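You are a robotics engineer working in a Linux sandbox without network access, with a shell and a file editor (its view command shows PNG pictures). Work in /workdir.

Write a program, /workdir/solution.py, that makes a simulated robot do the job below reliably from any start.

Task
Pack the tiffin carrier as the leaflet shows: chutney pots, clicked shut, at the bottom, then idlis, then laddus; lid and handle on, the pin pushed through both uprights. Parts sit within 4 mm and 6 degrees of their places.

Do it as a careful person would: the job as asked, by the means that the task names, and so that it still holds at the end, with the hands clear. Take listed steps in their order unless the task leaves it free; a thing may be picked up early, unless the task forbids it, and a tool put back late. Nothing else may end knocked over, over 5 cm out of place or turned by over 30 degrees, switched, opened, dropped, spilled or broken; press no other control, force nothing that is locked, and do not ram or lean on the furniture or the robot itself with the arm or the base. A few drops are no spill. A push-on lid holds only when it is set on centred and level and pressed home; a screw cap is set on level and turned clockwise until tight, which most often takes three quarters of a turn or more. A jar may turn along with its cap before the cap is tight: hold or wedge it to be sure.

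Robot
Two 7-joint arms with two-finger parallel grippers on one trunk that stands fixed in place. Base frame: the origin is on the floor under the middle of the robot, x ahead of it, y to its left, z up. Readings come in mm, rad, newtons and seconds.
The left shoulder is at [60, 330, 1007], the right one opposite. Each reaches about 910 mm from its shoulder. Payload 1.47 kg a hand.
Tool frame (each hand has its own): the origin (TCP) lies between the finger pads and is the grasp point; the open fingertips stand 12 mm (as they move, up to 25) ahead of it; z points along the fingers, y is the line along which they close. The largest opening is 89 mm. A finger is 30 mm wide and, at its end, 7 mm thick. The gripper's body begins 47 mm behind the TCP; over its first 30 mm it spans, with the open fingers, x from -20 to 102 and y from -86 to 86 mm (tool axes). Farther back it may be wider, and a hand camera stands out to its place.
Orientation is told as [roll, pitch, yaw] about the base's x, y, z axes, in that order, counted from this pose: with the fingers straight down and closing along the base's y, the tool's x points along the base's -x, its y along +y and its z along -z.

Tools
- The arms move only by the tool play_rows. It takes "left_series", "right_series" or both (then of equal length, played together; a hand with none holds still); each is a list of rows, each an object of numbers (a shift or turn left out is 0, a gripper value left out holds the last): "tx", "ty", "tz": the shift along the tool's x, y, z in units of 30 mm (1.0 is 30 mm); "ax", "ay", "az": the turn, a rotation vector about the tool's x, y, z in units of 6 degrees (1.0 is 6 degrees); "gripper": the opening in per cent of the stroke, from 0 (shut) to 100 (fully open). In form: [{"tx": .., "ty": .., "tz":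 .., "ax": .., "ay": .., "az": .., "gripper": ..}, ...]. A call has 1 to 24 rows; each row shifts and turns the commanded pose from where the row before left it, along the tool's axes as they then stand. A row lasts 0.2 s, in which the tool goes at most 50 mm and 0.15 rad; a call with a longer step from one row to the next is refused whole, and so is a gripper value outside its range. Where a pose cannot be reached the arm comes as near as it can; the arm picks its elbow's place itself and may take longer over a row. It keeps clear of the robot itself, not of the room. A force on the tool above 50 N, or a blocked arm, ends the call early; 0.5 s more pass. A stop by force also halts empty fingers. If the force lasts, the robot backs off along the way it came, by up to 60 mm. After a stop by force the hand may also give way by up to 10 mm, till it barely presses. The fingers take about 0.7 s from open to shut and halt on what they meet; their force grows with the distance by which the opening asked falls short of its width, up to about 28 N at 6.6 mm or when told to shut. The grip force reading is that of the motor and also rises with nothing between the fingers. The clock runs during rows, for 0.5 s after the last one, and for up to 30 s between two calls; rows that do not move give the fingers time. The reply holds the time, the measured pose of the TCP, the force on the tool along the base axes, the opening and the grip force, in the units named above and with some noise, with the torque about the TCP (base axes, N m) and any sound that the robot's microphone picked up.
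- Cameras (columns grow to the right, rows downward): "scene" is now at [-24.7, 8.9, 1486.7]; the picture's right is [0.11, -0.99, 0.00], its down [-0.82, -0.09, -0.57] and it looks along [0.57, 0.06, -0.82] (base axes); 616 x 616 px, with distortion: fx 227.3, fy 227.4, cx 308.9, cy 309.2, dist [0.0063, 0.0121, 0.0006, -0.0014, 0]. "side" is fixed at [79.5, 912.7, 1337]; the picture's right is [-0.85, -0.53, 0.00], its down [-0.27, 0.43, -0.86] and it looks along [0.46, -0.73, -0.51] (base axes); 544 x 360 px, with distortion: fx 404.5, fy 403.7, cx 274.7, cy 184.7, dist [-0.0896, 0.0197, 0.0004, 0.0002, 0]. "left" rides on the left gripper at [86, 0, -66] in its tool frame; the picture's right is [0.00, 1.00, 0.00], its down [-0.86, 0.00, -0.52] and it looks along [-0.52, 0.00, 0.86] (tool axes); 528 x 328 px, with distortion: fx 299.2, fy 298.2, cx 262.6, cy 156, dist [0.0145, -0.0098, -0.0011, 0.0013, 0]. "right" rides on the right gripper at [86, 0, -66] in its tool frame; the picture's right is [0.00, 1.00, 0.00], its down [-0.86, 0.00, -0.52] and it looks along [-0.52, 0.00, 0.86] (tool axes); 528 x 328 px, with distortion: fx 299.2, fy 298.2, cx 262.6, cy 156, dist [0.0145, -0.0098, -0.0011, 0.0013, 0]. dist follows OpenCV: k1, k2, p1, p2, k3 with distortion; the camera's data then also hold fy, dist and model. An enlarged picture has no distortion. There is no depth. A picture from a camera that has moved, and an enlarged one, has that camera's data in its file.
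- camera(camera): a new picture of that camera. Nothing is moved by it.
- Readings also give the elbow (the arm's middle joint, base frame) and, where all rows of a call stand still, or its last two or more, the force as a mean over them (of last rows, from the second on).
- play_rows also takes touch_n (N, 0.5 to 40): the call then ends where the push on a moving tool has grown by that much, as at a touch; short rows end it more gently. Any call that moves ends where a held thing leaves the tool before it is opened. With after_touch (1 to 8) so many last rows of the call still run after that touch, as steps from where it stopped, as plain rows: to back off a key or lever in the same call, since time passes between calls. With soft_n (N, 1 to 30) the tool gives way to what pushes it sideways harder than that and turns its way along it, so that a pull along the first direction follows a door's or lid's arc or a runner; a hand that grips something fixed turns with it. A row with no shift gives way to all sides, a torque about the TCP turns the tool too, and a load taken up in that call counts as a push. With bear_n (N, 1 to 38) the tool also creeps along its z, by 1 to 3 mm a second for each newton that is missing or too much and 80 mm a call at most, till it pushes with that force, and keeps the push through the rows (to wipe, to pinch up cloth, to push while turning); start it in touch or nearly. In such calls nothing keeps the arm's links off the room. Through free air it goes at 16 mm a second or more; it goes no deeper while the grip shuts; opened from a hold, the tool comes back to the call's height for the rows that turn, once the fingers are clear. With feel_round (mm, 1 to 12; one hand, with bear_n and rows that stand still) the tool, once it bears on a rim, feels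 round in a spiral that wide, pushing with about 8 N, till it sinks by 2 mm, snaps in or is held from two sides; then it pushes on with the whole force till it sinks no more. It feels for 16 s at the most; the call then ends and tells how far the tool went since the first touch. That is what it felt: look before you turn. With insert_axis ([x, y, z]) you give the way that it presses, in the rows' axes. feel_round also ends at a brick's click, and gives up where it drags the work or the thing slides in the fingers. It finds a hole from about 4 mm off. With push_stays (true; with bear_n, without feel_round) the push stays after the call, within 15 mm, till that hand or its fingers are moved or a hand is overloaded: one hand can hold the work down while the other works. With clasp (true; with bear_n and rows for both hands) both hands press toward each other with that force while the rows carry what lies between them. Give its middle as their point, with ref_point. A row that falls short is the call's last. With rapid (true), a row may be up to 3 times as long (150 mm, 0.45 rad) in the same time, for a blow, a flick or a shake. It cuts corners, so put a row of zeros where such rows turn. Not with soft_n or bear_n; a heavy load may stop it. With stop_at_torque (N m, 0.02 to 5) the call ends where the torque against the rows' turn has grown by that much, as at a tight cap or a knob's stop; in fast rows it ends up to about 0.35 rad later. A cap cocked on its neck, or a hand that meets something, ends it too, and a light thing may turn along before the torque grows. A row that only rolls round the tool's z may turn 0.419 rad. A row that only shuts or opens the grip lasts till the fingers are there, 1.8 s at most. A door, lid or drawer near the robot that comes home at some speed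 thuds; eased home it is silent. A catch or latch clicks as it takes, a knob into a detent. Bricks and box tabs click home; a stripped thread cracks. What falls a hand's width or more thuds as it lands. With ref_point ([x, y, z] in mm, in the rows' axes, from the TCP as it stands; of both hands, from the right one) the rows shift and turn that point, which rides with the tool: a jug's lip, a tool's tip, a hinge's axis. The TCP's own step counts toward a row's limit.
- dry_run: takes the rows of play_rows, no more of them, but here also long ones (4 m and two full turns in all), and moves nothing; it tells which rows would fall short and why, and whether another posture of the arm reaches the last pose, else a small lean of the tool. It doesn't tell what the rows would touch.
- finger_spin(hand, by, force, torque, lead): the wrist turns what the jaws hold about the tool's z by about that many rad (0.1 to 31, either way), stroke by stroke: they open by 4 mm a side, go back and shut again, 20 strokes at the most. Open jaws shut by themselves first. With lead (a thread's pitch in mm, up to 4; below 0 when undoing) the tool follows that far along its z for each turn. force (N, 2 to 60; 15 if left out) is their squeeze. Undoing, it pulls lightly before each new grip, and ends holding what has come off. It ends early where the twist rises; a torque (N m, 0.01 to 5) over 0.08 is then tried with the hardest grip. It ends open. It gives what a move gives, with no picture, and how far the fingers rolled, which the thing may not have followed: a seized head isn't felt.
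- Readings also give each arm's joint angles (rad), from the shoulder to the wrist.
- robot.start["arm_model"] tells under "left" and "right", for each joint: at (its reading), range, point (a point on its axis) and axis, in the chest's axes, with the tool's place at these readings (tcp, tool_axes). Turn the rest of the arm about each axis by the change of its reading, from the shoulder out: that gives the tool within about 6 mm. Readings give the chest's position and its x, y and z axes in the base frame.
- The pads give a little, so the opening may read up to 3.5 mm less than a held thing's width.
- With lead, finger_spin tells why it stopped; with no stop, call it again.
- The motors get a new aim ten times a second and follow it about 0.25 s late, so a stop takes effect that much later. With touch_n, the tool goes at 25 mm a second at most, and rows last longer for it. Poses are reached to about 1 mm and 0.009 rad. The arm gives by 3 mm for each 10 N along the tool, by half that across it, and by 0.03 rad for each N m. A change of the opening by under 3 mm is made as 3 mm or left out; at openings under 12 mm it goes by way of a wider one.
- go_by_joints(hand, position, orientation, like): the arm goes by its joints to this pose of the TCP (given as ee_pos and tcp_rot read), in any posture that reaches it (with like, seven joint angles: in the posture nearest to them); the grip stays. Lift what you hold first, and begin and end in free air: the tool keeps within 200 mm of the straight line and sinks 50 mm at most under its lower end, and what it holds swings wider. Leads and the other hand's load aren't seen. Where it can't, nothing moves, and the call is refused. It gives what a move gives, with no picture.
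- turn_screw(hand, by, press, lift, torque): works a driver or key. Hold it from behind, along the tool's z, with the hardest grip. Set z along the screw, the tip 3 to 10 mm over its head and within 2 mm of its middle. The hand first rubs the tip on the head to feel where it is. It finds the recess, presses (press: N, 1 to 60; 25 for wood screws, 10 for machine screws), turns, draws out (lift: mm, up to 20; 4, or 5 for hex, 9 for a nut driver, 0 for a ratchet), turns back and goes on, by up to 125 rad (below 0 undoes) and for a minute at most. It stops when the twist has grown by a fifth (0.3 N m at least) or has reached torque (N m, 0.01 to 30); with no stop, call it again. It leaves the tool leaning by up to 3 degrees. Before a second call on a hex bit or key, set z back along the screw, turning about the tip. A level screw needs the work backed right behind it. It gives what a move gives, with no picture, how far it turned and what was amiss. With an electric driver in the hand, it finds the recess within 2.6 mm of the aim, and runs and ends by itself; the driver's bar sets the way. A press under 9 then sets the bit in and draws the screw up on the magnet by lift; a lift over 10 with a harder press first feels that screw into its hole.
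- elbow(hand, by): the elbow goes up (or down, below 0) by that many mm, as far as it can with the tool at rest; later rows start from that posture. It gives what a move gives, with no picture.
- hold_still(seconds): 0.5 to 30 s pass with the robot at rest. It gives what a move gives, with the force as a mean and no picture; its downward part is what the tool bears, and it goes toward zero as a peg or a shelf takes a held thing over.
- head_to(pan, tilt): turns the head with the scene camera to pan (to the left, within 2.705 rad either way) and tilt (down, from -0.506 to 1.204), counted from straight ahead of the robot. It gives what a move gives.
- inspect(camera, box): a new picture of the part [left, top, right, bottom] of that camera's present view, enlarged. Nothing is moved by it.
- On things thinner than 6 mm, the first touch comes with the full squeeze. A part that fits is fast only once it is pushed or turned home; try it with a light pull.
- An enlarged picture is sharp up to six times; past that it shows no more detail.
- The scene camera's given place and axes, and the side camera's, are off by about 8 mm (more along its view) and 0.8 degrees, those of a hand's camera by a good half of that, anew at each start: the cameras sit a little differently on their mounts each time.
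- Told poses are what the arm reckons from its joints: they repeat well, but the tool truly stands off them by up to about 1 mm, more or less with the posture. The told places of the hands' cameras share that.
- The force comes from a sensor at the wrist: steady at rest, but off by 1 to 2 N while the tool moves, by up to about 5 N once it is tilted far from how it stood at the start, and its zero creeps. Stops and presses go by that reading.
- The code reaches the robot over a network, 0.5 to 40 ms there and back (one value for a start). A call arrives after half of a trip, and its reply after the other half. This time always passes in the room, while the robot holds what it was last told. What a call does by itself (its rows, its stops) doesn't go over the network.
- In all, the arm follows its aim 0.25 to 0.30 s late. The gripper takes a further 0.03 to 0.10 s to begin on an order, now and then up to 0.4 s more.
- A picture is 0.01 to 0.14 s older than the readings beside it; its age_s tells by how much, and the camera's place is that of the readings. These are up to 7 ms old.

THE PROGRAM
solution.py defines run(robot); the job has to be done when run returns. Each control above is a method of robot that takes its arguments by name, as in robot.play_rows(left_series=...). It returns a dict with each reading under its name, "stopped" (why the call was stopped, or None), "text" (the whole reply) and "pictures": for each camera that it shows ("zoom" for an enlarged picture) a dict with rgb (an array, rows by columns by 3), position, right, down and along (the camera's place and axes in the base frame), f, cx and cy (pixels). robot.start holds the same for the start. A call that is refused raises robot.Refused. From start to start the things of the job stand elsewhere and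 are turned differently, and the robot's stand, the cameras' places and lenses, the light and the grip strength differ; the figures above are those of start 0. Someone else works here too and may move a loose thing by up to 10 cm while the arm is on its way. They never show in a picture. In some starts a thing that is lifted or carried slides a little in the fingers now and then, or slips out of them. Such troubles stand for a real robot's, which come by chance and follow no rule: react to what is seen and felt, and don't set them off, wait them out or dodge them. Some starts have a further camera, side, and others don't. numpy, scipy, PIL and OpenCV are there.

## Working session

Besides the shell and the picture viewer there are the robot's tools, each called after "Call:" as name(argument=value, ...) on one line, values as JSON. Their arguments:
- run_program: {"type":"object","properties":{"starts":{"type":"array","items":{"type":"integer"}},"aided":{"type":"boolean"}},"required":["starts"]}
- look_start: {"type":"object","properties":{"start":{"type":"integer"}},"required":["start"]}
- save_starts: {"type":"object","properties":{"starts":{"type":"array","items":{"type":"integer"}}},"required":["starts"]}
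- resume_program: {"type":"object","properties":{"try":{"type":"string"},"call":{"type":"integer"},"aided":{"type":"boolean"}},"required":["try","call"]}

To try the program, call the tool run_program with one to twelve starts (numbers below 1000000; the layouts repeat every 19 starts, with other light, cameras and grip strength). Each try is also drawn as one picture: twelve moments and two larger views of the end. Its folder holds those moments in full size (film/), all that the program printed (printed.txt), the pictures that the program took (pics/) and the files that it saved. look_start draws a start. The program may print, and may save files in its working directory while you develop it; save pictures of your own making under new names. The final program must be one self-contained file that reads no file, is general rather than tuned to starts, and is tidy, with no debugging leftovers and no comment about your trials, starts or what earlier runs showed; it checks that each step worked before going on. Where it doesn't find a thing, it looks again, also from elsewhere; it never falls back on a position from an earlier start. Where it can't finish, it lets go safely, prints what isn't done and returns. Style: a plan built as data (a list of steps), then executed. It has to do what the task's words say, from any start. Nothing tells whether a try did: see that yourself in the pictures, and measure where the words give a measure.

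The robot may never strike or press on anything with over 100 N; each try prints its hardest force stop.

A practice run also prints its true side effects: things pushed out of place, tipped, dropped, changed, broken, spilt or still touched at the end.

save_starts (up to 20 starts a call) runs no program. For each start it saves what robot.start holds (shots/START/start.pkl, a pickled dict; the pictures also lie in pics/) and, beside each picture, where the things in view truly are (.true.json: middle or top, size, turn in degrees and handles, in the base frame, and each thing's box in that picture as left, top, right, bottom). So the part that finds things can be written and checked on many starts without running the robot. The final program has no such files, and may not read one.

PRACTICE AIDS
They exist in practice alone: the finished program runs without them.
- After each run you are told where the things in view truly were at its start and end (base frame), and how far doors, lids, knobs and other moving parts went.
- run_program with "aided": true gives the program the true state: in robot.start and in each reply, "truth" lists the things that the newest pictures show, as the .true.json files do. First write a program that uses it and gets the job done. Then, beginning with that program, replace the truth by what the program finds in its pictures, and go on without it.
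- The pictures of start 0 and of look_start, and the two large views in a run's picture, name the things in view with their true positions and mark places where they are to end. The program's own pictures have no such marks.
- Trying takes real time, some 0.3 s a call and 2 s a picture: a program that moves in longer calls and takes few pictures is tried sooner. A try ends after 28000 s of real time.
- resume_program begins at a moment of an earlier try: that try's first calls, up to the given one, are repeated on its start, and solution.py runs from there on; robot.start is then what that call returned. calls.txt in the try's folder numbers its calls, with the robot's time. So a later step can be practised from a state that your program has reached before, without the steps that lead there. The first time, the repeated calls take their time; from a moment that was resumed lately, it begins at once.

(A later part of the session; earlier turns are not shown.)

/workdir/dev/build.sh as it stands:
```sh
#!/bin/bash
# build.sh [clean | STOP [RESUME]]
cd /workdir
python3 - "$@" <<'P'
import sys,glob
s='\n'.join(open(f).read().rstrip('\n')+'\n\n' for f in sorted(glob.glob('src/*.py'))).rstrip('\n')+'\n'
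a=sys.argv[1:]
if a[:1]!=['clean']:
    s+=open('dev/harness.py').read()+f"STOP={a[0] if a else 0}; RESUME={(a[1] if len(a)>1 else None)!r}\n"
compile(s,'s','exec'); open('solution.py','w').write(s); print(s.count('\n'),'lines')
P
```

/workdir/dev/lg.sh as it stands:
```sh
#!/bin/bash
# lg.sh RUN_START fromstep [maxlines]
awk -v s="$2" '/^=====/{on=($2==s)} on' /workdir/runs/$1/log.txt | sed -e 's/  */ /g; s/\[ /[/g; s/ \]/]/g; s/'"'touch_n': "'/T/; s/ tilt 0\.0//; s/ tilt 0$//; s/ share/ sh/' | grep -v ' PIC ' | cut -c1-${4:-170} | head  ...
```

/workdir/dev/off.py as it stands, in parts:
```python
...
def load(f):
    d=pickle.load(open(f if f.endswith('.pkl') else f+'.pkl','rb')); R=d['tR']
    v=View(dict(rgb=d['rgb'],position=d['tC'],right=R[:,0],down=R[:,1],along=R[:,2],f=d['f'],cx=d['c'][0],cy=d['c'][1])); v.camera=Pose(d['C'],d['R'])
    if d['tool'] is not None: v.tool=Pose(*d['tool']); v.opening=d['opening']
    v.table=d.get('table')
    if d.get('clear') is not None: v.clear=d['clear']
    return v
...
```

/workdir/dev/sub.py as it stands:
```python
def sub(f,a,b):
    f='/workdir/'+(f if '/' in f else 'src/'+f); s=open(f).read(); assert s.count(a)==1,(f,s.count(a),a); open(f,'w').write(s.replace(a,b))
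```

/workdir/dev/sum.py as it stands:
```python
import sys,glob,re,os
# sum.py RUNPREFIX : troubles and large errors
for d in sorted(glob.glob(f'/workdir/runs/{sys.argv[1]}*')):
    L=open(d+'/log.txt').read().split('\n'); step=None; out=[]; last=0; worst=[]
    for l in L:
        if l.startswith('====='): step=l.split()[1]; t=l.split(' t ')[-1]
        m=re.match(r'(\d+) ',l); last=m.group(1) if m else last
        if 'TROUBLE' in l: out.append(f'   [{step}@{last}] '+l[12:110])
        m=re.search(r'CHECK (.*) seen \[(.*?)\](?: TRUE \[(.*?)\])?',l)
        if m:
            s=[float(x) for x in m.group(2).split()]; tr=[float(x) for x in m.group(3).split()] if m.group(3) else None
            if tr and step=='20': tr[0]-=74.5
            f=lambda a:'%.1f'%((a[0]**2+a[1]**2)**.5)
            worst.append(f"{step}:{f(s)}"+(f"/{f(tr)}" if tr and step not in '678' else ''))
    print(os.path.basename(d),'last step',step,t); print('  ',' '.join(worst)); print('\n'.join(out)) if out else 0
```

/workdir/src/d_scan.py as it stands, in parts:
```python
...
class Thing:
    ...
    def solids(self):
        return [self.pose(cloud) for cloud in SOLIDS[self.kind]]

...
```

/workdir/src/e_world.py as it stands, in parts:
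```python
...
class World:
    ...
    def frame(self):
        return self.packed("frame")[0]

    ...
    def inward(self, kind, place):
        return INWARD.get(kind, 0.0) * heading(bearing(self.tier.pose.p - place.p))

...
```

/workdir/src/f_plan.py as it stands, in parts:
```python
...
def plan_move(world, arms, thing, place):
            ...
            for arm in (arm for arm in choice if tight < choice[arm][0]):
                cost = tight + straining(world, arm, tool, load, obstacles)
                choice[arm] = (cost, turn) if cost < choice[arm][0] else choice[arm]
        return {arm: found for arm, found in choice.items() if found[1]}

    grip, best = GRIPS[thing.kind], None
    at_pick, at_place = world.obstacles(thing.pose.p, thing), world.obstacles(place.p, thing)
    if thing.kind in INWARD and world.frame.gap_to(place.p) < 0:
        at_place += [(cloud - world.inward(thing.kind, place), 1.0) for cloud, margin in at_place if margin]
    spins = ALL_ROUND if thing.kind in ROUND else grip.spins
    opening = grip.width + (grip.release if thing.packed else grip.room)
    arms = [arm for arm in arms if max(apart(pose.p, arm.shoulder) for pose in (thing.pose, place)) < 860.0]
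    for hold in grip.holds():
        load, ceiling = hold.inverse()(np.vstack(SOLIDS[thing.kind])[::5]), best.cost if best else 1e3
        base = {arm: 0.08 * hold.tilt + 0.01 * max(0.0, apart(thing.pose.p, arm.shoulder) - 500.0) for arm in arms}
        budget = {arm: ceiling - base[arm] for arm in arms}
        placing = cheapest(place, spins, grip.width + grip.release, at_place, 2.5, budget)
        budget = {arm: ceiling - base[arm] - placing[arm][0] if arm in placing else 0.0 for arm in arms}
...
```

View /tmp/a.png

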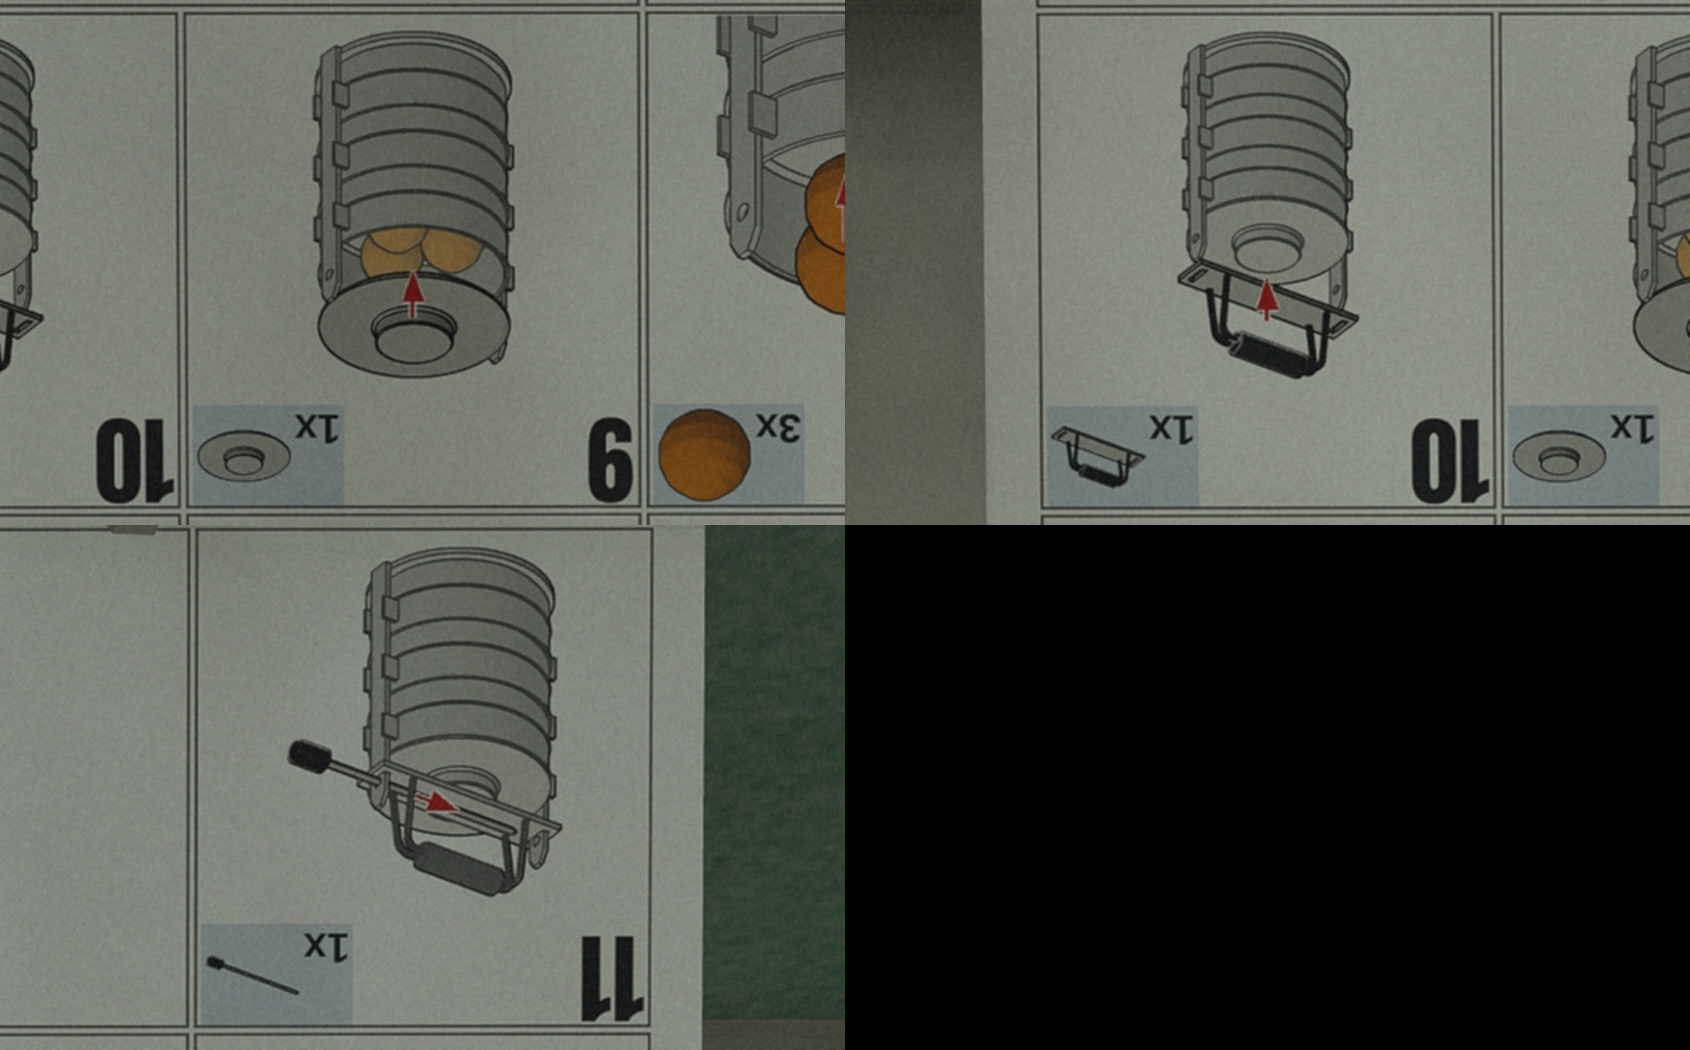

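```bash
cd /workdir; python3 - <<'P'
import cv2,numpy as np
r='/workdir/runs/003_start0/'
ims=[cv2.imread(r+f'{k}.png')[::-1,::-1] for k in ('leaf','fin')]
ims=[cv2.resize(i,None,fx=1.7,fy=1.7,interpolation=cv2.INTER_CUBIC) for i in ims]
a=np.hstack(ims)
b=[cv2.resize(cv2.imread(r+f'{k}.png')[::-1,::-1][60:328,x:x+260],None,fx=3.45,fy=3.45,interpolation=cv2.INTER_CUBIC) for k,x in (('p10',120),('p11',130))]
b=np.hstack(b); W=min(a.shape[1],b.shape[1])
cv2.imwrite('/tmp/a.png',np.clip(np.vstack([a[:,:W],b[:,:W]])*1.6,0,255).astype(np.uint8))
P
```

```text
(no output)
```

View /tmp/a.png

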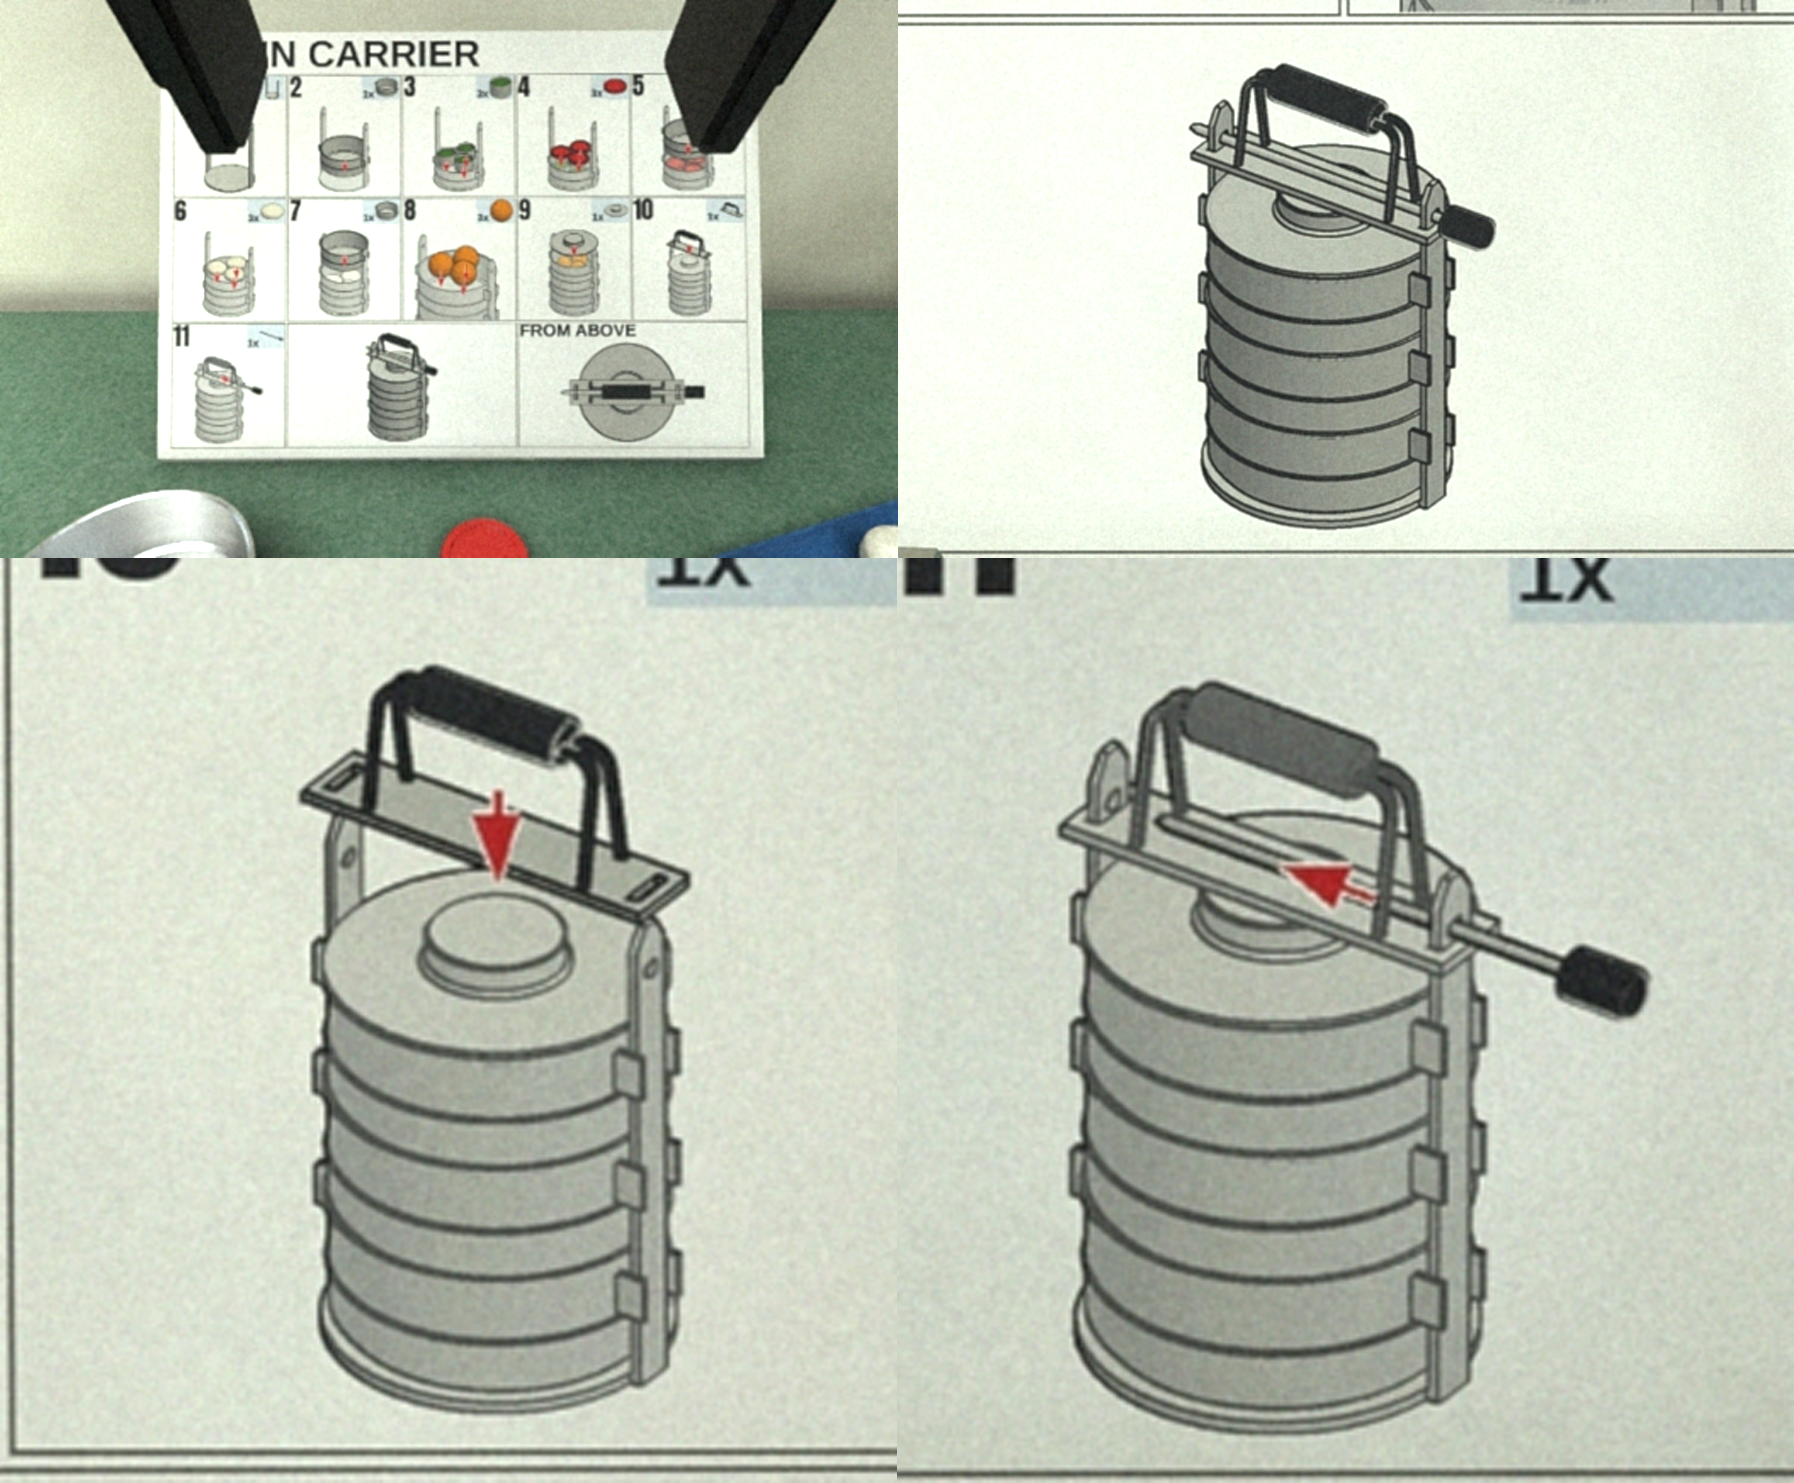

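```bash
cd /workdir; python3 - <<'P'
exec(open('dev/sub.py').read())
sub('f_plan.py','''        at_place += [(cloud - world.inward(thing.kind, place), 1.0) for cloud, margin in at_place if margin]
''','''        at_place.append((np.vstack(world.frame.solids[1:]) - world.inward(thing.kind, place), 1.0))
''')
P
dev/build.sh 0
```

```text
2234 lines
```

Call:
run_program(starts=[41,46,47,48,50,51], aided=true)

```text
start 41: the program ran to its end; ended at 1139 s after 719 calls; force stops 0; side effects: none; picture: runs/040_start41/film.png
truly, at the start (base frame, mm): tiffin carrier frame middle [492.0, 125.0, 830.0], turned 2.0 degrees; tiffin tin middle [547.0, 268.0, 764.0], turned 176.0 degrees; tiffin tin middle [653.0, 436.0, 764.0], turned 179.0 degrees; tiffin tin middle [321.0, 561.0, 764.0], turned -38.0 degrees; green chutney pot middle [495.0, 396.0, 755.0], turned -41.0 degrees; small idli middle [622.0, -32.0, 755.0], turned -86.0 degrees; boondi laddu middle [549.0, -42.0, 761.0], turned -86.0 degrees; green chutney pot middle [424.0, 307.0, 755.0], turned -98.0 degrees; small idli middle [627.0, -109.0, 755.0], turned -86.0 degrees; boondi laddu middle [554.0, -114.0, 761.0], turned -86.0 degrees; green chutney pot middle [340.0, 186.0, 755.0], turned 51.0 degrees; small idli middle [632.0, -186.0, 755.0], turned -86.0 degrees; boondi laddu middle [559.0, -185.0, 761.0], turned -86.0 degrees; tiffin lid middle [349.0, 2.0, 749.0], turned -3.0 degrees; tiffin handle middle [507.0, -293.0, 769.0], turned 177.0 degrees; tiffin locking pin middle [246.0, -133.0, 756.0], turned 176.0 degrees
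truly, at the end (base frame, mm): tiffin carrier frame middle [492.0, 125.0, 830.0], turned 90.0 degrees; tiffin tin middle [493.0, 124.0, 768.0], turned 90.0 degrees; tiffin tin middle [492.0, 125.0, 812.0], turned -89.0 degrees; tiffin tin middle [492.0, 125.0, 856.0], turned -89.0 degrees; green chutney pot middle [479.0, 99.0, 763.0], turned 5.0 degrees; small idli middle [479.0, 100.0, 803.0], turned -130.0 degrees; boondi laddu middle [517.0, 125.0, 854.0], turned -72.0 degrees; green chutney pot middle [479.0, 150.0, 763.0], turned -159.0 degrees; small idli middle [522.0, 125.0, 803.0], turned -72.0 degrees; boondi laddu middle [481.0, 146.0, 854.0], turned -153.0 degrees; green chutney pot middle [523.0, 124.0, 763.0], turned -145.0 degrees; small idli middle [478.0, 152.0, 803.0], turned -168.0 degrees; boondi laddu middle [479.0, 106.0, 854.0], turned -14.0 degrees; tiffin lid middle [492.0, 126.0, 884.0], turned 162.0 degrees; tiffin handle middle [493.0, 126.0, 923.0], turned -90.0 degrees; tiffin locking pin middle [246.0, -133.0, 756.0], turned 176.0 degrees
pack idli 1: the idli slipped from the fingers
pack idli 3: the right hand was stopped on its way: stopped in row 12 (right hand): the arm was blocked (upper arm on something outside); the commanded pose is now the measured one
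pack laddu 3: the laddu slipped from the fingers
push the pin through: the carrier is not where it was
push the pin through: the carrier is not where it was
push the pin through: the carrier is not where it was
push the pin through: the carrier is not where it was
push the pin through: the carrier is not where it was
push the pin through: the carrier is not where it was
push the pin through: the carrier is not where it was
Not done: push the pin through; clear the hands

start 46: the program ran to its end; ended at 803 s after 515 calls; force stops 0; side effects: none; picture: runs/040_start46/film.png
truly, at the start (base frame, mm): tiffin carrier frame middle [733.0, 138.0, 830.0], turned 107.0 degrees; tiffin tin middle [674.0, 301.0, 764.0], turned -90.0 degrees; tiffin tin middle [774.0, 512.0, 764.0], turned -84.0 degrees; tiffin tin middle [492.0, 507.0, 764.0], turned -163.0 degrees; green chutney pot middle [547.0, 239.0, 755.0], turned 83.0 degrees; small idli middle [777.0, -42.0, 755.0], turned -93.0 degrees; boondi laddu middle [704.0, -43.0, 761.0], turned -93.0 degrees; green chutney pot middle [476.0, 217.0, 755.0], turned -96.0 degrees; small idli middle [773.0, -119.0, 755.0], turned -93.0 degrees; boondi laddu middle [700.0, -115.0, 761.0], turned -93.0 degrees; green chutney pot middle [559.0, 44.0, 755.0], turned -163.0 degrees; small idli middle [769.0, -196.0, 755.0], turned -93.0 degrees; boondi laddu middle [696.0, -187.0, 761.0], turned -93.0 degrees; tiffin lid middle [539.0, -70.0, 749.0], turned -93.0 degrees; tiffin handle middle [600.0, -235.0, 769.0], turned -98.0 degrees; tiffin locking pin middle [417.0, -104.0, 756.0], turned 169.0 degrees
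truly, at the end (base frame, mm): tiffin carrier frame middle [509.0, 100.0, 830.0], turned 90.0 degrees; tiffin tin middle [510.0, 101.0, 768.0], turned 90.0 degrees; tiffin tin middle [774.0, 512.0, 764.0], turned -84.0 degrees; tiffin tin middle [492.0, 507.0, 764.0], turned -163.0 degrees; green chutney pot middle [495.0, 127.0, 763.0], turned -111.0 degrees; small idli middle [777.0, -42.0, 755.0], turned -93.0 degrees; boondi laddu middle [704.0, -43.0, 761.0], turned -93.0 degrees; green chutney pot middle [540.0, 102.0, 763.0], turned -51.0 degrees; small idli middle [773.0, -119.0, 755.0], turned -93.0 degrees; boondi laddu middle [700.0, -115.0, 761.0], turned -93.0 degrees; green chutney pot middle [495.0, 77.0, 763.0], turned 2.0 degrees; small idli middle [769.0, -196.0, 755.0], turned -93.0 degrees; boondi laddu middle [696.0, -187.0, 761.0], turned -93.0 degrees; tiffin lid middle [539.0, -70.0, 749.0], turned -93.0 degrees; tiffin handle middle [600.0, -235.0, 769.0], turned -98.0 degrees; tiffin locking pin middle [417.0, -104.0, 756.0], turned 169.0 degrees
look at the table: the right hand was stopped on its way: stopped in row 19 (right hand): the arm was blocked (forearm on something outside); the commanded pose is now the measured one
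look at the table: the right hand was stopped on its way: stopped in row 8 (right hand): the arm was blocked; the commanded pose is now the measured one
look at the table: the right hand was stopped on its way: stopped in row 3 (right hand): the arm was blocked (upper arm on something outside); the commanded pose is now the measured one
pack pot 3: the fingers met something on their way to the pot
pack pot 3: no pot was found
pack pot 3: no pot was found
pack pot 3: no pot was found
pack pot 3: no hand can bring the pot to its place
pack pot 3: no pot was found
Not done: pack pot 3; stand the carrier within reach of the tray; put tin 2 in the frame; pack idli 1; pack idli 2; pack idli 3; put tin 3 in the frame; pack laddu 1; pack laddu 2; pack laddu 3; put the lid on; put the handle on; push the pin through; clear the hands

start 47: the program ran to its end; ended at 1102 s after 686 calls; force stops 0; side effects: none; picture: runs/040_start47/film.png
truly, at the start (base frame, mm): tiffin carrier frame middle [702.0, 71.0, 830.0], turned 145.0 degrees; tiffin tin middle [776.0, 262.0, 764.0], turned 26.0 degrees; tiffin tin middle [677.0, 455.0, 764.0], turned -18.0 degrees; tiffin tin middle [490.0, 483.0, 764.0], turned -35.0 degrees; green chutney pot middle [628.0, 235.0, 755.0], turned -39.0 degrees; small idli middle [750.0, -91.0, 755.0], turned -99.0 degrees; boondi laddu middle [677.0, -85.0, 761.0], turned -99.0 degrees; green chutney pot middle [555.0, 158.0, 755.0], turned -94.0 degrees; small idli middle [738.0, -167.0, 755.0], turned -99.0 degrees; boondi laddu middle [666.0, -156.0, 761.0], turned -99.0 degrees; green chutney pot middle [525.0, 54.0, 755.0], turned -114.0 degrees; small idli middle [726.0, -243.0, 755.0], turned -99.0 degrees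; boondi laddu middle [655.0, -227.0, 761.0], turned -99.0 degrees; tiffin lid middle [521.0, -53.0, 749.0], turned -87.0 degrees; tiffin handle middle [555.0, -278.0, 769.0], turned 103.0 degrees; tiffin locking pin middle [474.0, -225.0, 756.0], turned 177.0 degrees
truly, at the end (base frame, mm): tiffin carrier frame middle [509.0, 134.0, 830.0], turned 90.0 degrees; tiffin tin middle [509.0, 133.0, 768.0], turned 90.0 degrees; tiffin tin middle [509.0, 133.0, 856.0], turned -89.0 degrees; tiffin tin middle [509.0, 133.0, 812.0], turned -89.0 degrees; green chutney pot middle [495.0, 106.0, 763.0], turned 22.0 degrees; small idli middle [539.0, 133.0, 803.0], turned -108.0 degrees; boondi laddu middle [533.0, 133.0, 854.0], turned -180.0 degrees; green chutney pot middle [540.0, 133.0, 763.0], turned -109.0 degrees; small idli middle [494.0, 160.0, 803.0], turned 48.0 degrees; boondi laddu middle [497.0, 154.0, 854.0], turned 85.0 degrees; green chutney pot middle [495.0, 157.0, 763.0], turned -179.0 degrees; small idli middle [495.0, 108.0, 803.0], turned 170.0 degrees; boondi laddu middle [496.0, 113.0, 854.0], turned -11.0 degrees; tiffin lid middle [509.0, 133.0, 884.0], turned -75.0 degrees; tiffin handle middle [509.0, 134.0, 923.0], turned -90.0 degrees; tiffin locking pin middle [509.0, 126.0, 901.0], turned -180.0 degrees
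pack pot 1: the left hand was stopped on its way: stopped in row 6 (left hand): the held thing left the tool; the commanded pose is now the measured one
pack pot 3: the pot slid in the fingers
pack pot 3: the pot slid in the fingers
pack pot 3: the pot is not where it was
click on cap 1: the cap slid in the fingers
The carrier is packed.

start 48: the program ran to its end; ended at 1149 s after 769 calls; force stops 0; side effects: none; picture: runs/040_start48/film.png
truly, at the start (base frame, mm): tiffin carrier frame middle [687.0, 104.0, 830.0], turned 72.0 degrees; tiffin tin middle [665.0, 265.0, 764.0], turned 174.0 degrees; tiffin tin middle [679.0, 433.0, 764.0], turned -24.0 degrees; tiffin tin middle [478.0, 418.0, 764.0], turned 89.0 degrees; green chutney pot middle [535.0, 266.0, 755.0], turned 14.0 degrees; small idli middle [726.0, -93.0, 755.0], turned -81.0 degrees; boondi laddu middle [655.0, -109.0, 761.0], turned -81.0 degrees; green chutney pot middle [529.0, 188.0, 755.0], turned -85.0 degrees; small idli middle [739.0, -169.0, 755.0], turned -81.0 degrees; boondi laddu middle [667.0, -180.0, 761.0], turned -81.0 degrees; green chutney pot middle [519.0, 76.0, 755.0], turned -16.0 degrees; small idli middle [751.0, -244.0, 755.0], turned -81.0 degrees; boondi laddu middle [678.0, -251.0, 761.0], turned -81.0 degrees; tiffin lid middle [485.0, -50.0, 749.0], turned -90.0 degrees; tiffin handle middle [549.0, -198.0, 769.0], turned -73.0 degrees; tiffin locking pin middle [426.0, -251.0, 756.0], turned 178.0 degrees
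truly, at the end (base frame, mm): tiffin carrier frame middle [521.0, 101.0, 830.0], turned 90.0 degrees; tiffin tin middle [520.0, 100.0, 768.0], turned 90.0 degrees; tiffin tin middle [520.0, 101.0, 856.0], turned -90.0 degrees; tiffin tin middle [520.0, 100.0, 812.0], turned 90.0 degrees; green chutney pot middle [506.0, 74.0, 763.0], turned 90.0 degrees; small idli middle [550.0, 100.0, 803.0], turned -108.0 degrees; boondi laddu middle [545.0, 101.0, 854.0], turned -107.0 degrees; green chutney pot middle [505.0, 125.0, 763.0], turned -115.0 degrees; small idli middle [504.0, 127.0, 803.0], turned 49.0 degrees; boondi laddu middle [509.0, 122.0, 854.0], turned 84.0 degrees; green chutney pot middle [550.0, 100.0, 763.0], turned 44.0 degrees; small idli middle [506.0, 75.0, 803.0], turned -154.0 degrees; boondi laddu middle [509.0, 80.0, 854.0], turned 97.0 degrees; tiffin lid middle [521.0, 100.0, 884.0], turned 90.0 degrees; tiffin handle middle [521.0, 101.0, 923.0], turned 90.0 degrees; tiffin locking pin middle [520.0, 91.0, 901.0], turned -180.0 degrees
stand the frame within reach: the carrier is not where it was
push the pin through: the pin does not go through the uprights
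push the pin through: the pin is not seen to sit in its place
The carrier is packed.

start 50: the program ran to its end; ended at 990 s after 645 calls; force stops 0; side effects: none; picture: runs/040_start50/film.png
truly, at the start (base frame, mm): tiffin carrier frame middle [630.0, 70.0, 830.0], turned -146.0 degrees; tiffin tin middle [567.0, 285.0, 764.0], turned -113.0 degrees; tiffin tin middle [584.0, 496.0, 764.0], turned 80.0 degrees; tiffin tin middle [394.0, 473.0, 764.0], turned -120.0 degrees; green chutney pot middle [351.0, 296.0, 755.0], turned 29.0 degrees; small idli middle [595.0, -68.0, 755.0], turned -90.0 degrees; boondi laddu middle [522.0, -73.0, 761.0], turned -90.0 degrees; green chutney pot middle [448.0, 187.0, 755.0], turned -177.0 degrees; small idli middle [595.0, -145.0, 755.0], turned -90.0 degrees; boondi laddu middle [522.0, -145.0, 761.0], turned -90.0 degrees; green chutney pot middle [385.0, 104.0, 755.0], turned -89.0 degrees; small idli middle [595.0, -222.0, 755.0], turned -90.0 degrees; boondi laddu middle [522.0, -217.0, 761.0], turned -90.0 degrees; tiffin lid middle [347.0, -30.0, 749.0], turned -9.0 degrees; tiffin handle middle [509.0, -365.0, 769.0], turned -45.0 degrees; tiffin locking pin middle [334.0, -216.0, 756.0], turned -154.0 degrees
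truly, at the end (base frame, mm): tiffin carrier frame middle [549.0, 63.0, 830.0], turned -88.0 degrees; tiffin tin middle [550.0, 62.0, 768.0], turned -88.0 degrees; tiffin tin middle [549.0, 63.0, 812.0], turned 92.0 degrees; tiffin tin middle [550.0, 63.0, 856.0], turned -89.0 degrees; green chutney pot middle [535.0, 36.0, 763.0], turned 90.0 degrees; small idli middle [579.0, 63.0, 803.0], turned 1.0 degrees; boondi laddu middle [575.0, 63.0, 854.0], turned -107.0 degrees; green chutney pot middle [579.0, 63.0, 763.0], turned -26.0 degrees; small idli middle [535.0, 88.0, 803.0], turned -167.0 degrees; boondi laddu middle [536.0, 83.0, 854.0], turned -151.0 degrees; green chutney pot middle [534.0, 88.0, 763.0], turned -117.0 degrees; small idli middle [535.0, 36.0, 803.0], turned -47.0 degrees; boondi laddu middle [539.0, 42.0, 854.0], turned -46.0 degrees; tiffin lid middle [549.0, 63.0, 884.0], turned 157.0 degrees; tiffin handle middle [549.0, 64.0, 923.0], turned 91.0 degrees; tiffin locking pin middle [549.0, 55.0, 901.0], turned -179.0 degrees
put tin 3 in the frame: the fingers did not close on the tin
put the handle on: the right hand was stopped on its way: stopped in row 5 (right hand): the held thing left the tool; the commanded pose is now the measured one
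The carrier is packed.

start 51: the program ran to its end; ended at 1057 s after 681 calls; force stops 0; side effects: none; picture: runs/040_start51/film.png
truly, at the start (base frame, mm): tiffin carrier frame middle [707.0, 138.0, 830.0], turned -126.0 degrees; tiffin tin middle [707.0, 322.0, 764.0], turned 85.0 degrees; tiffin tin middle [781.0, 550.0, 764.0], turned 24.0 degrees; tiffin tin middle [560.0, 529.0, 764.0], turned 9.0 degrees; green chutney pot middle [569.0, 280.0, 755.0], turned -150.0 degrees; small idli middle [725.0, -12.0, 755.0], turned -86.0 degrees; boondi laddu middle [653.0, -23.0, 761.0], turned -86.0 degrees; green chutney pot middle [559.0, 198.0, 755.0], turned 10.0 degrees; small idli middle [731.0, -89.0, 755.0], turned -86.0 degrees; boondi laddu middle [658.0, -94.0, 761.0], turned -86.0 degrees; green chutney pot middle [566.0, 127.0, 755.0], turned 162.0 degrees; small idli middle [737.0, -166.0, 755.0], turned -86.0 degrees; boondi laddu middle [664.0, -166.0, 761.0], turned -86.0 degrees; tiffin lid middle [504.0, 10.0, 749.0], turned -80.0 degrees; tiffin handle middle [641.0, -297.0, 769.0], turned 167.0 degrees; tiffin locking pin middle [488.0, -159.0, 756.0], turned 155.0 degrees
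truly, at the end (base frame, mm): tiffin carrier frame middle [480.0, 151.0, 830.0], turned -88.0 degrees; tiffin tin middle [480.0, 153.0, 768.0], turned 112.0 degrees; tiffin tin middle [480.0, 151.0, 856.0], turned -87.0 degrees; tiffin tin middle [480.0, 151.0, 812.0], turned -88.0 degrees; green chutney pot middle [467.0, 127.0, 763.0], turned -85.0 degrees; small idli middle [463.0, 177.0, 803.0], turned 14.0 degrees; boondi laddu middle [504.0, 153.0, 854.0], turned -106.0 degrees; green chutney pot middle [466.0, 178.0, 763.0], turned 28.0 degrees; small idli middle [510.0, 153.0, 803.0], turned -106.0 degrees; boondi laddu middle [468.0, 172.0, 854.0], turned 86.0 degrees; green chutney pot middle [511.0, 154.0, 763.0], turned -160.0 degrees; small idli middle [467.0, 126.0, 803.0], turned 98.0 degrees; boondi laddu middle [468.0, 130.0, 854.0], turned -154.0 degrees; tiffin lid middle [480.0, 152.0, 884.0], turned 87.0 degrees; tiffin handle middle [481.0, 152.0, 923.0], turned -88.0 degrees; tiffin locking pin middle [480.0, 143.0, 901.0], turned -178.0 degrees
put tin 1 in the frame: the fingers did not close on the tin
pack pot 1: the carrier is not where it was
pack pot 3: the pot slipped from the fingers
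pack idli 2: the idli is not seen to sit in its place
The carrier is packed.
```

```bash
cd /workdir; python3 dev/sum.py 040; grep -c leant runs/040*/log.txt; for r in runs/040*; do python3 - $r <<'P'
import pickle,sys
print(pickle.load(open(sys.argv[1]+'/state01.pkl','rb'))['top'][0,2].round(2),end=' ')
P
done
```

```text
040_start41 last step 20 1122.9 cpu 117
   2:0.4/1.0 3:2.0/1.7 4:0.8/0.6 5:0.6/0.4 6:1.0 7:1.3 8:1.5 10:0.5/0.0 11:0.9/0.7 12:2.7/1.8 13:1.3/1.6 12:1.8/1.8 13:0.8/1.6 14:0.3/0.0 15:0.4/1.0 16:0.4/1.0 17:1.5/2.1 18:0.4/1.0 19:0.7/1.4
   [11@338] the idli slipped from the fingers
   [13@444] the right hand was stopped on its way: stopped in row 12 (right hand): the arm was blocked (upper 
   [17@581] the laddu slipped from the fingers
   [20@674] the carrier is not where it was
   [20@681] the carrier is not where it was
   [20@689] the carrier is not where it was
   [20@696] the carrier is not where it was
   [20@703] the carrier is not where it was
   [20@710] the carrier is not where it was
   [20@718] the carrier is not where it was
040_start46 last step 5 734.1 cpu 92
   2:0.9/1.0 3:0.7/1.1 4:0.7/1.1 5:0.6/0.7 6:0.6 7:0.6 8:1.5 5:8.7/2.2
   [0@47] the right hand was stopped on its way: stopped in row 19 (right hand): the arm was blocked (forear
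   [0@48] the right hand was stopped on its way: stopped in row 8 (right hand): the arm was blocked; the com
   [0@49] the right hand was stopped on its way: stopped in row 3 (right hand): the arm was blocked (upper a
   [5@200] the fingers met something on their way to the pot
   [5@367] no pot was found
   [5@408] no pot was found
   [5@449] no pot was found
   [5@473] no hand can bring the pot to its place
   [5@511] no pot was found
040_start47 last step 21 1102.2 cpu 129
   2:1.3/1.4 3:1.2/1.2 4:1.4/1.6 5:1.8/0.4 6:0.7 7:1.6 8:0.9 10:2.3/1.0 11:1.9/2.1 12:2.1/0.7 13:1.3/0.9 14:1.6/2.0 15:0.6/1.4 16:0.2/0.8 17:0.9/1.1 18:0.9/1.0 19:0.4/0.0 20:0.8/0.3
   [3@99] the left hand was stopped on its way: stopped in row 6 (left hand): the held thing left the tool; 
   [5@166] the pot slid in the fingers
   [5@188] the pot slid in the fingers
   [5@203] the pot is not where it was
   [6@247] the cap slid in the fingers
040_start48 last step 21 1149.3 cpu 88
   2:0.8/1.0 3:0.4/1.1 4:0.6/0.4 5:0.7/1.4 4:0.7/0.4 6:0.7 7:0.7 8:0.5 10:0.5/0.0 11:0.5/0.9 12:0.7/2.3 13:0.3/0.1 14:0.4/1.0 15:0.3/1.4 16:0.6/1.1 17:0.4/0.7 18:0.0/0.0 19:0.4/0.0 20:3.9/2.5 20:2.7/2.5
   [1@68] the carrier is not where it was
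   [20@712] the pin does not go through the uprights
   [20@761] the pin is not seen to sit in its place
040_start50 last step 21 990.5 cpu 82
   2:1.6/2.2 3:0.9/2.4 4:1.0/1.0 5:1.3/3.5 6:0.7 7:0.8 8:0.2 10:0.2/1.0 11:0.1/0.9 12:0.6/1.1 13:2.4/1.6 14:1.1/1.0 15:0.7/1.3 16:0.9/0.4 17:0.4/0.8 18:0.6/1.4 19:0.4/1.0 20:1.2/0.4
   [14@417] the fingers did not close on the tin
   [19@576] the right hand was stopped on its way: stopped in row 5 (right hand): the held thing left the tool
040_start51 last step 21 1057.5 cpu 105
   2:1.1/1.4 3:2.0/2.0 4:0.9/2.1 5:1.3/1.5 6:1.0 7:0.9 8:1.0 10:0.4/0.0 11:0.9/0.9 12:4.0/1.2 12:1.4/1.2 13:0.8/1.4 14:1.2/1.0 15:0.8/0.2 16:0.9/0.8 17:0.5/1.1 18:0.4/1.0 19:0.6/1.4 20:1.6/0.4
   [2@77] the fingers did not close on the tin
   [3@126] the carrier is not where it was
   [5@197] the pot slipped from the fingers
   [12@438] the idli is not seen to sit in its place
runs/040_start41/log.txt:2
runs/040_start46/log.txt:3
runs/040_start47/log.txt:0
runs/040_start48/log.txt:0
runs/040_start50/log.txt:0
runs/040_start51/log.txt:0
739.8 739.95 739.47 740.63 740.36 739.82 
```

```bash
cd /workdir; dev/lg.sh 040_start51 2 70 170
```

```text
===== 2 put tin 1 in the frame try 0 call 68 t 105.7 cpu 19
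 plan tin [705.4 322.6 739.8] ('left', array([103.4, 0. , 0.]), array([106.7, 0. , 0.]), np.float64(2.6)) 0.3 s
69 play l 12 t 109.1 [599. 78.3 982.9] [107. 0.1 0.] F [-0.6 -0.2 0.1] w 60.1 0.2 E216,266,1253 
70 hold [-0.5, -0.2, -0.4] 0.1 [-0.1, -0.1, 0.1] 0.0 
 fit disc [652.7 94.3 739.8] yaw -90.1 d [0.4 0. 0.] sup 0.92 sh 1.00 ERR frame [-0.3 1.3 -0.2] -0
 fit upright [652.7 94.3 739.8] yaw -90.3 d [0. -0. 0.] sup 0.66 sh 0.71 ERR frame [-0.3 1.3 -0.2] -0
72 play l 8 t 112.5 [651.2 309.6 956.1] [103.4 0. 0.3] F [-0.4 -0.3 0.] w 26.8 0.0 E228,325,1252 
73 play l 5 t 114.0 [650.5 309.6 842.8] [103.4 0. 0.1] F [-0.3 -0.2 -0.1] w 26.8 0.1 E254,324,1232 
74 hold [-0.5, 0.0, -0.1] 0.1 [0.1, 0.1, 0.0] 0.0 
 fit rim [705.9 322.4 739.8] yaw 86.6 d [0.1 -0.2 0.] sup 0.80 sh 0.89 ERR tin [-1.1 0.4 -0.2] 2
 fit tin [706. 322.5 739.8] yaw 86.2 d [0.1 0.1 0.] sup 0.64 sh 0.91 ERR tin [-1. 0.5 -0.2] 1
76 play l 10 {T4.0} t 118.3 [651.7 309.5 787.9] [102.9 0. 0.] F [-0.4 0.1 -0.1] w 26.8 0.0 E273,320,1214 
 short -0.5
77 play l 2 t 119.5 [651.7 309.5 787.8] [102.9 0. 0.] F [-0.7 0.1 -0.1] w 0.0 22.7 E273,320,1214 
!!! TROUBLE the fingers did not close on the tin
===== 2 put tin 1 in the frame try 1 call 77 t 119.5 cpu 19
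78 play l 2 t 120.6 [651.7 309.5 787.8] [102.9 0. 0.] F [-0.5 -0.2 -0.1] w 6.0 0.1 E273,320,1214 
79 play l 4 t 121.9 [651.5 309.6 818.3] [102.9 0. -0.1] F [-0.5 0.1 -0.1] w 6.0 0.1 E263,321,1225 
80 play l 6 t 123.6 [651.1 309.8 957.9] [102.9 0. -0.1] F [-0.2 0. -0.3] w 6.0 0.1 E227,324,1253 
81 play l 12 t 126.6 [379.1 341.1 1199.5] [120.1 0.4 -0.1] F [-0.2 0.1 -0.2] w 6.0 0.0 E-15,332,1295 
 plan tin [787.4 297.8 739.8] ('left', array([95.1, 0. , 0.]), array([110.1, 0. , 0.]), np.float64(3.9)) 0.3 s
85 play l 13 t 137.6 [600.1 74. 983.2] [110.2 -0.1 0.1] F [0. 0.1 0.1] w 60.1 0.1 E223,272,1249 
86 hold [-0.1, -0.1, -0.1] 0.0 [0.2, 0.0, 0.1] 0.0 
 fit disc [652.9 94.4 739.8] yaw -75.5 d [0.1 0.3 0.] sup 0.92 sh 1.00 ERR frame [-0.1 1.4 -0.2] 14
 fit upright [652.9 94.4 739.8] yaw -75.7 d [-0. 0. 0.] sup 0.27 sh 0.72 ERR frame [-0.1 1.4 -0.2] 14
88 play l 9 t 141.1 [731.5 293.2 956.9] [95.3 0. 0.3] F [-0.3 0.4 -0.4] w 26.8 0.0 E309,329,1169 
89 play l 5 t 142.6 [731.3 293. 843.7] [95.3 -0.1 0.] F [-0.2 0.1 0.] w 27.2 0.0 E313,334,1162 
90 hold [-0.1, 0.3, -0.3] 0.1 [0.0, -0.1, 0.2] 0.1 
 fit rim [788.7 297.4 739.8] yaw 89.5 d [-0.3 -0.4 0.] sup 0.81 sh 0.89 ERR tin [-0.3 0.4 -0.2] 2
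 fit tin [788.8 297.5 739.8] yaw 87.5 d [0.1 0.2 0.] sup 0.65 sh 0.91 ERR tin [-0.2 0.5 -0.2] -0
92 play l 10 {T4.0} t 147.0 [732.4 294.1 787.7] [93.2 -0.1 -0.1] F [-0.2 0.1 -0.3] w 26.8 0.0 E325,334,1143 
 short -0.7
93 play l 2 t 148.1 [732.5 294.3 787.6] [93.2 -0.1 -0.1] F [0. 0.5 -0.1] w 5.6 27.2 E324,336,1143 
94 play l 5 t 149.6 [732.9 293.9 843.8] [93.2 -0.1 0.] F [-0.2 -0.2 -1.3] w 5.6 26.8 E314,335,1161 
95 play l 6 t 151.3 [732.3 294.1 980.2] [93.2 -0.1 0.1] F [-0.2 0. -1.6] w 5.6 27.1 E311,326,1165 
96 play l 9 t 153.8 [598.9 75.1 980.4] [110.1 -0.1 0.] F [-0.1 -0.1 -1.4] w 5.6 26.9 E223,275,1250 
97 hold [-0.4, -0.2, -1.4] 26.9 [-0.1, -0.1, 0.1] 0.0 
 held tin moved [1. 0.5 -0.3] turn [0.3 -0.3 0.4] sure 0.62 ERR tin [0.1 0. 0.1] -0 tilt 0 WAS tin [1. -0.8 0.4] -1
99 hold [-0.3, -0.4, -1.5] 27.0 [-0.1, 0.0, 0.1] 0.1 
 fit disc [652.6 94.3 739.8] yaw -75.5 d [0.8 0.9 0.] sup 0.93 sh 0.62 ERR frame [-0.4 1.3 -0.2] 14
 fit upright [652.6 94.3 739.8] yaw -72.1 d [-0. 0. 0.] sup 0.27 sh 0.46 ERR frame [-0.4 1.3 -0.2] 18
101 play l 1 t 156.9 [599.7 75.5 981.4] [109.6 0.5 -0.3] F [-0.4 0.2 -1.6] w 5.6 27.5 E221,275,1252 
102 play l 24 {T4.0} t 166.2 [599.5 74. 791.9] [109.5 0.3 -0.4] F [0.2 0.2 0.2] w 5.6 26.7 E266,263,1211 ['stopped in row 24 ']
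 short 0.3
103 play l 2 t 167.3 [599.5 74. 791.9] [109.5 0.3 -0.4] F [0. -0.1 -0.3] w 22.0 0.1 E266,263,1211 
104 play l 5 t 168.8 [600.4 73.8 846.8] [109.5 0.3 -0.5] F [0.3 0. -0.3] w 22.0 0.1 E249,269,1229 
105 play l 5 t 170.3 [599.8 73.8 958.4] [109.5 0.3 -0.4] F [-0.2 0.2 -0.1] w 22.0 0.1 E223,274,1248 
106 play l 7 t 172.3 [646.5 100.2 1023.7] [140.1 19.8 0.2] F [-0.8 -0.2 0.2] w 88.8 0.0 E187,297,1273 
107 hold [-0.7, -0.3, 0.3] 0.0 [0.2, -0.1, 0.0] 0.1 
 fit rim [651.3 94.9 743.8] yaw 104.3 d [0.3 -0. 0.] sup 0.75 sh 1.00 ERR tin [-0.7 0.9 -0.2] -1
 fit upright [653.1 96.3 739.8] yaw -78.1 d [1.1 0.5 0.] sup 0.21 sh 1.00 ERR frame [0.1 3.3 -0.2] 17
 CHECK put tin 1 in the frame seen [0.7 -0.8 0.] TRUE [-0.9 -1.1 0.] yaw 20.0 tilt 0 
```

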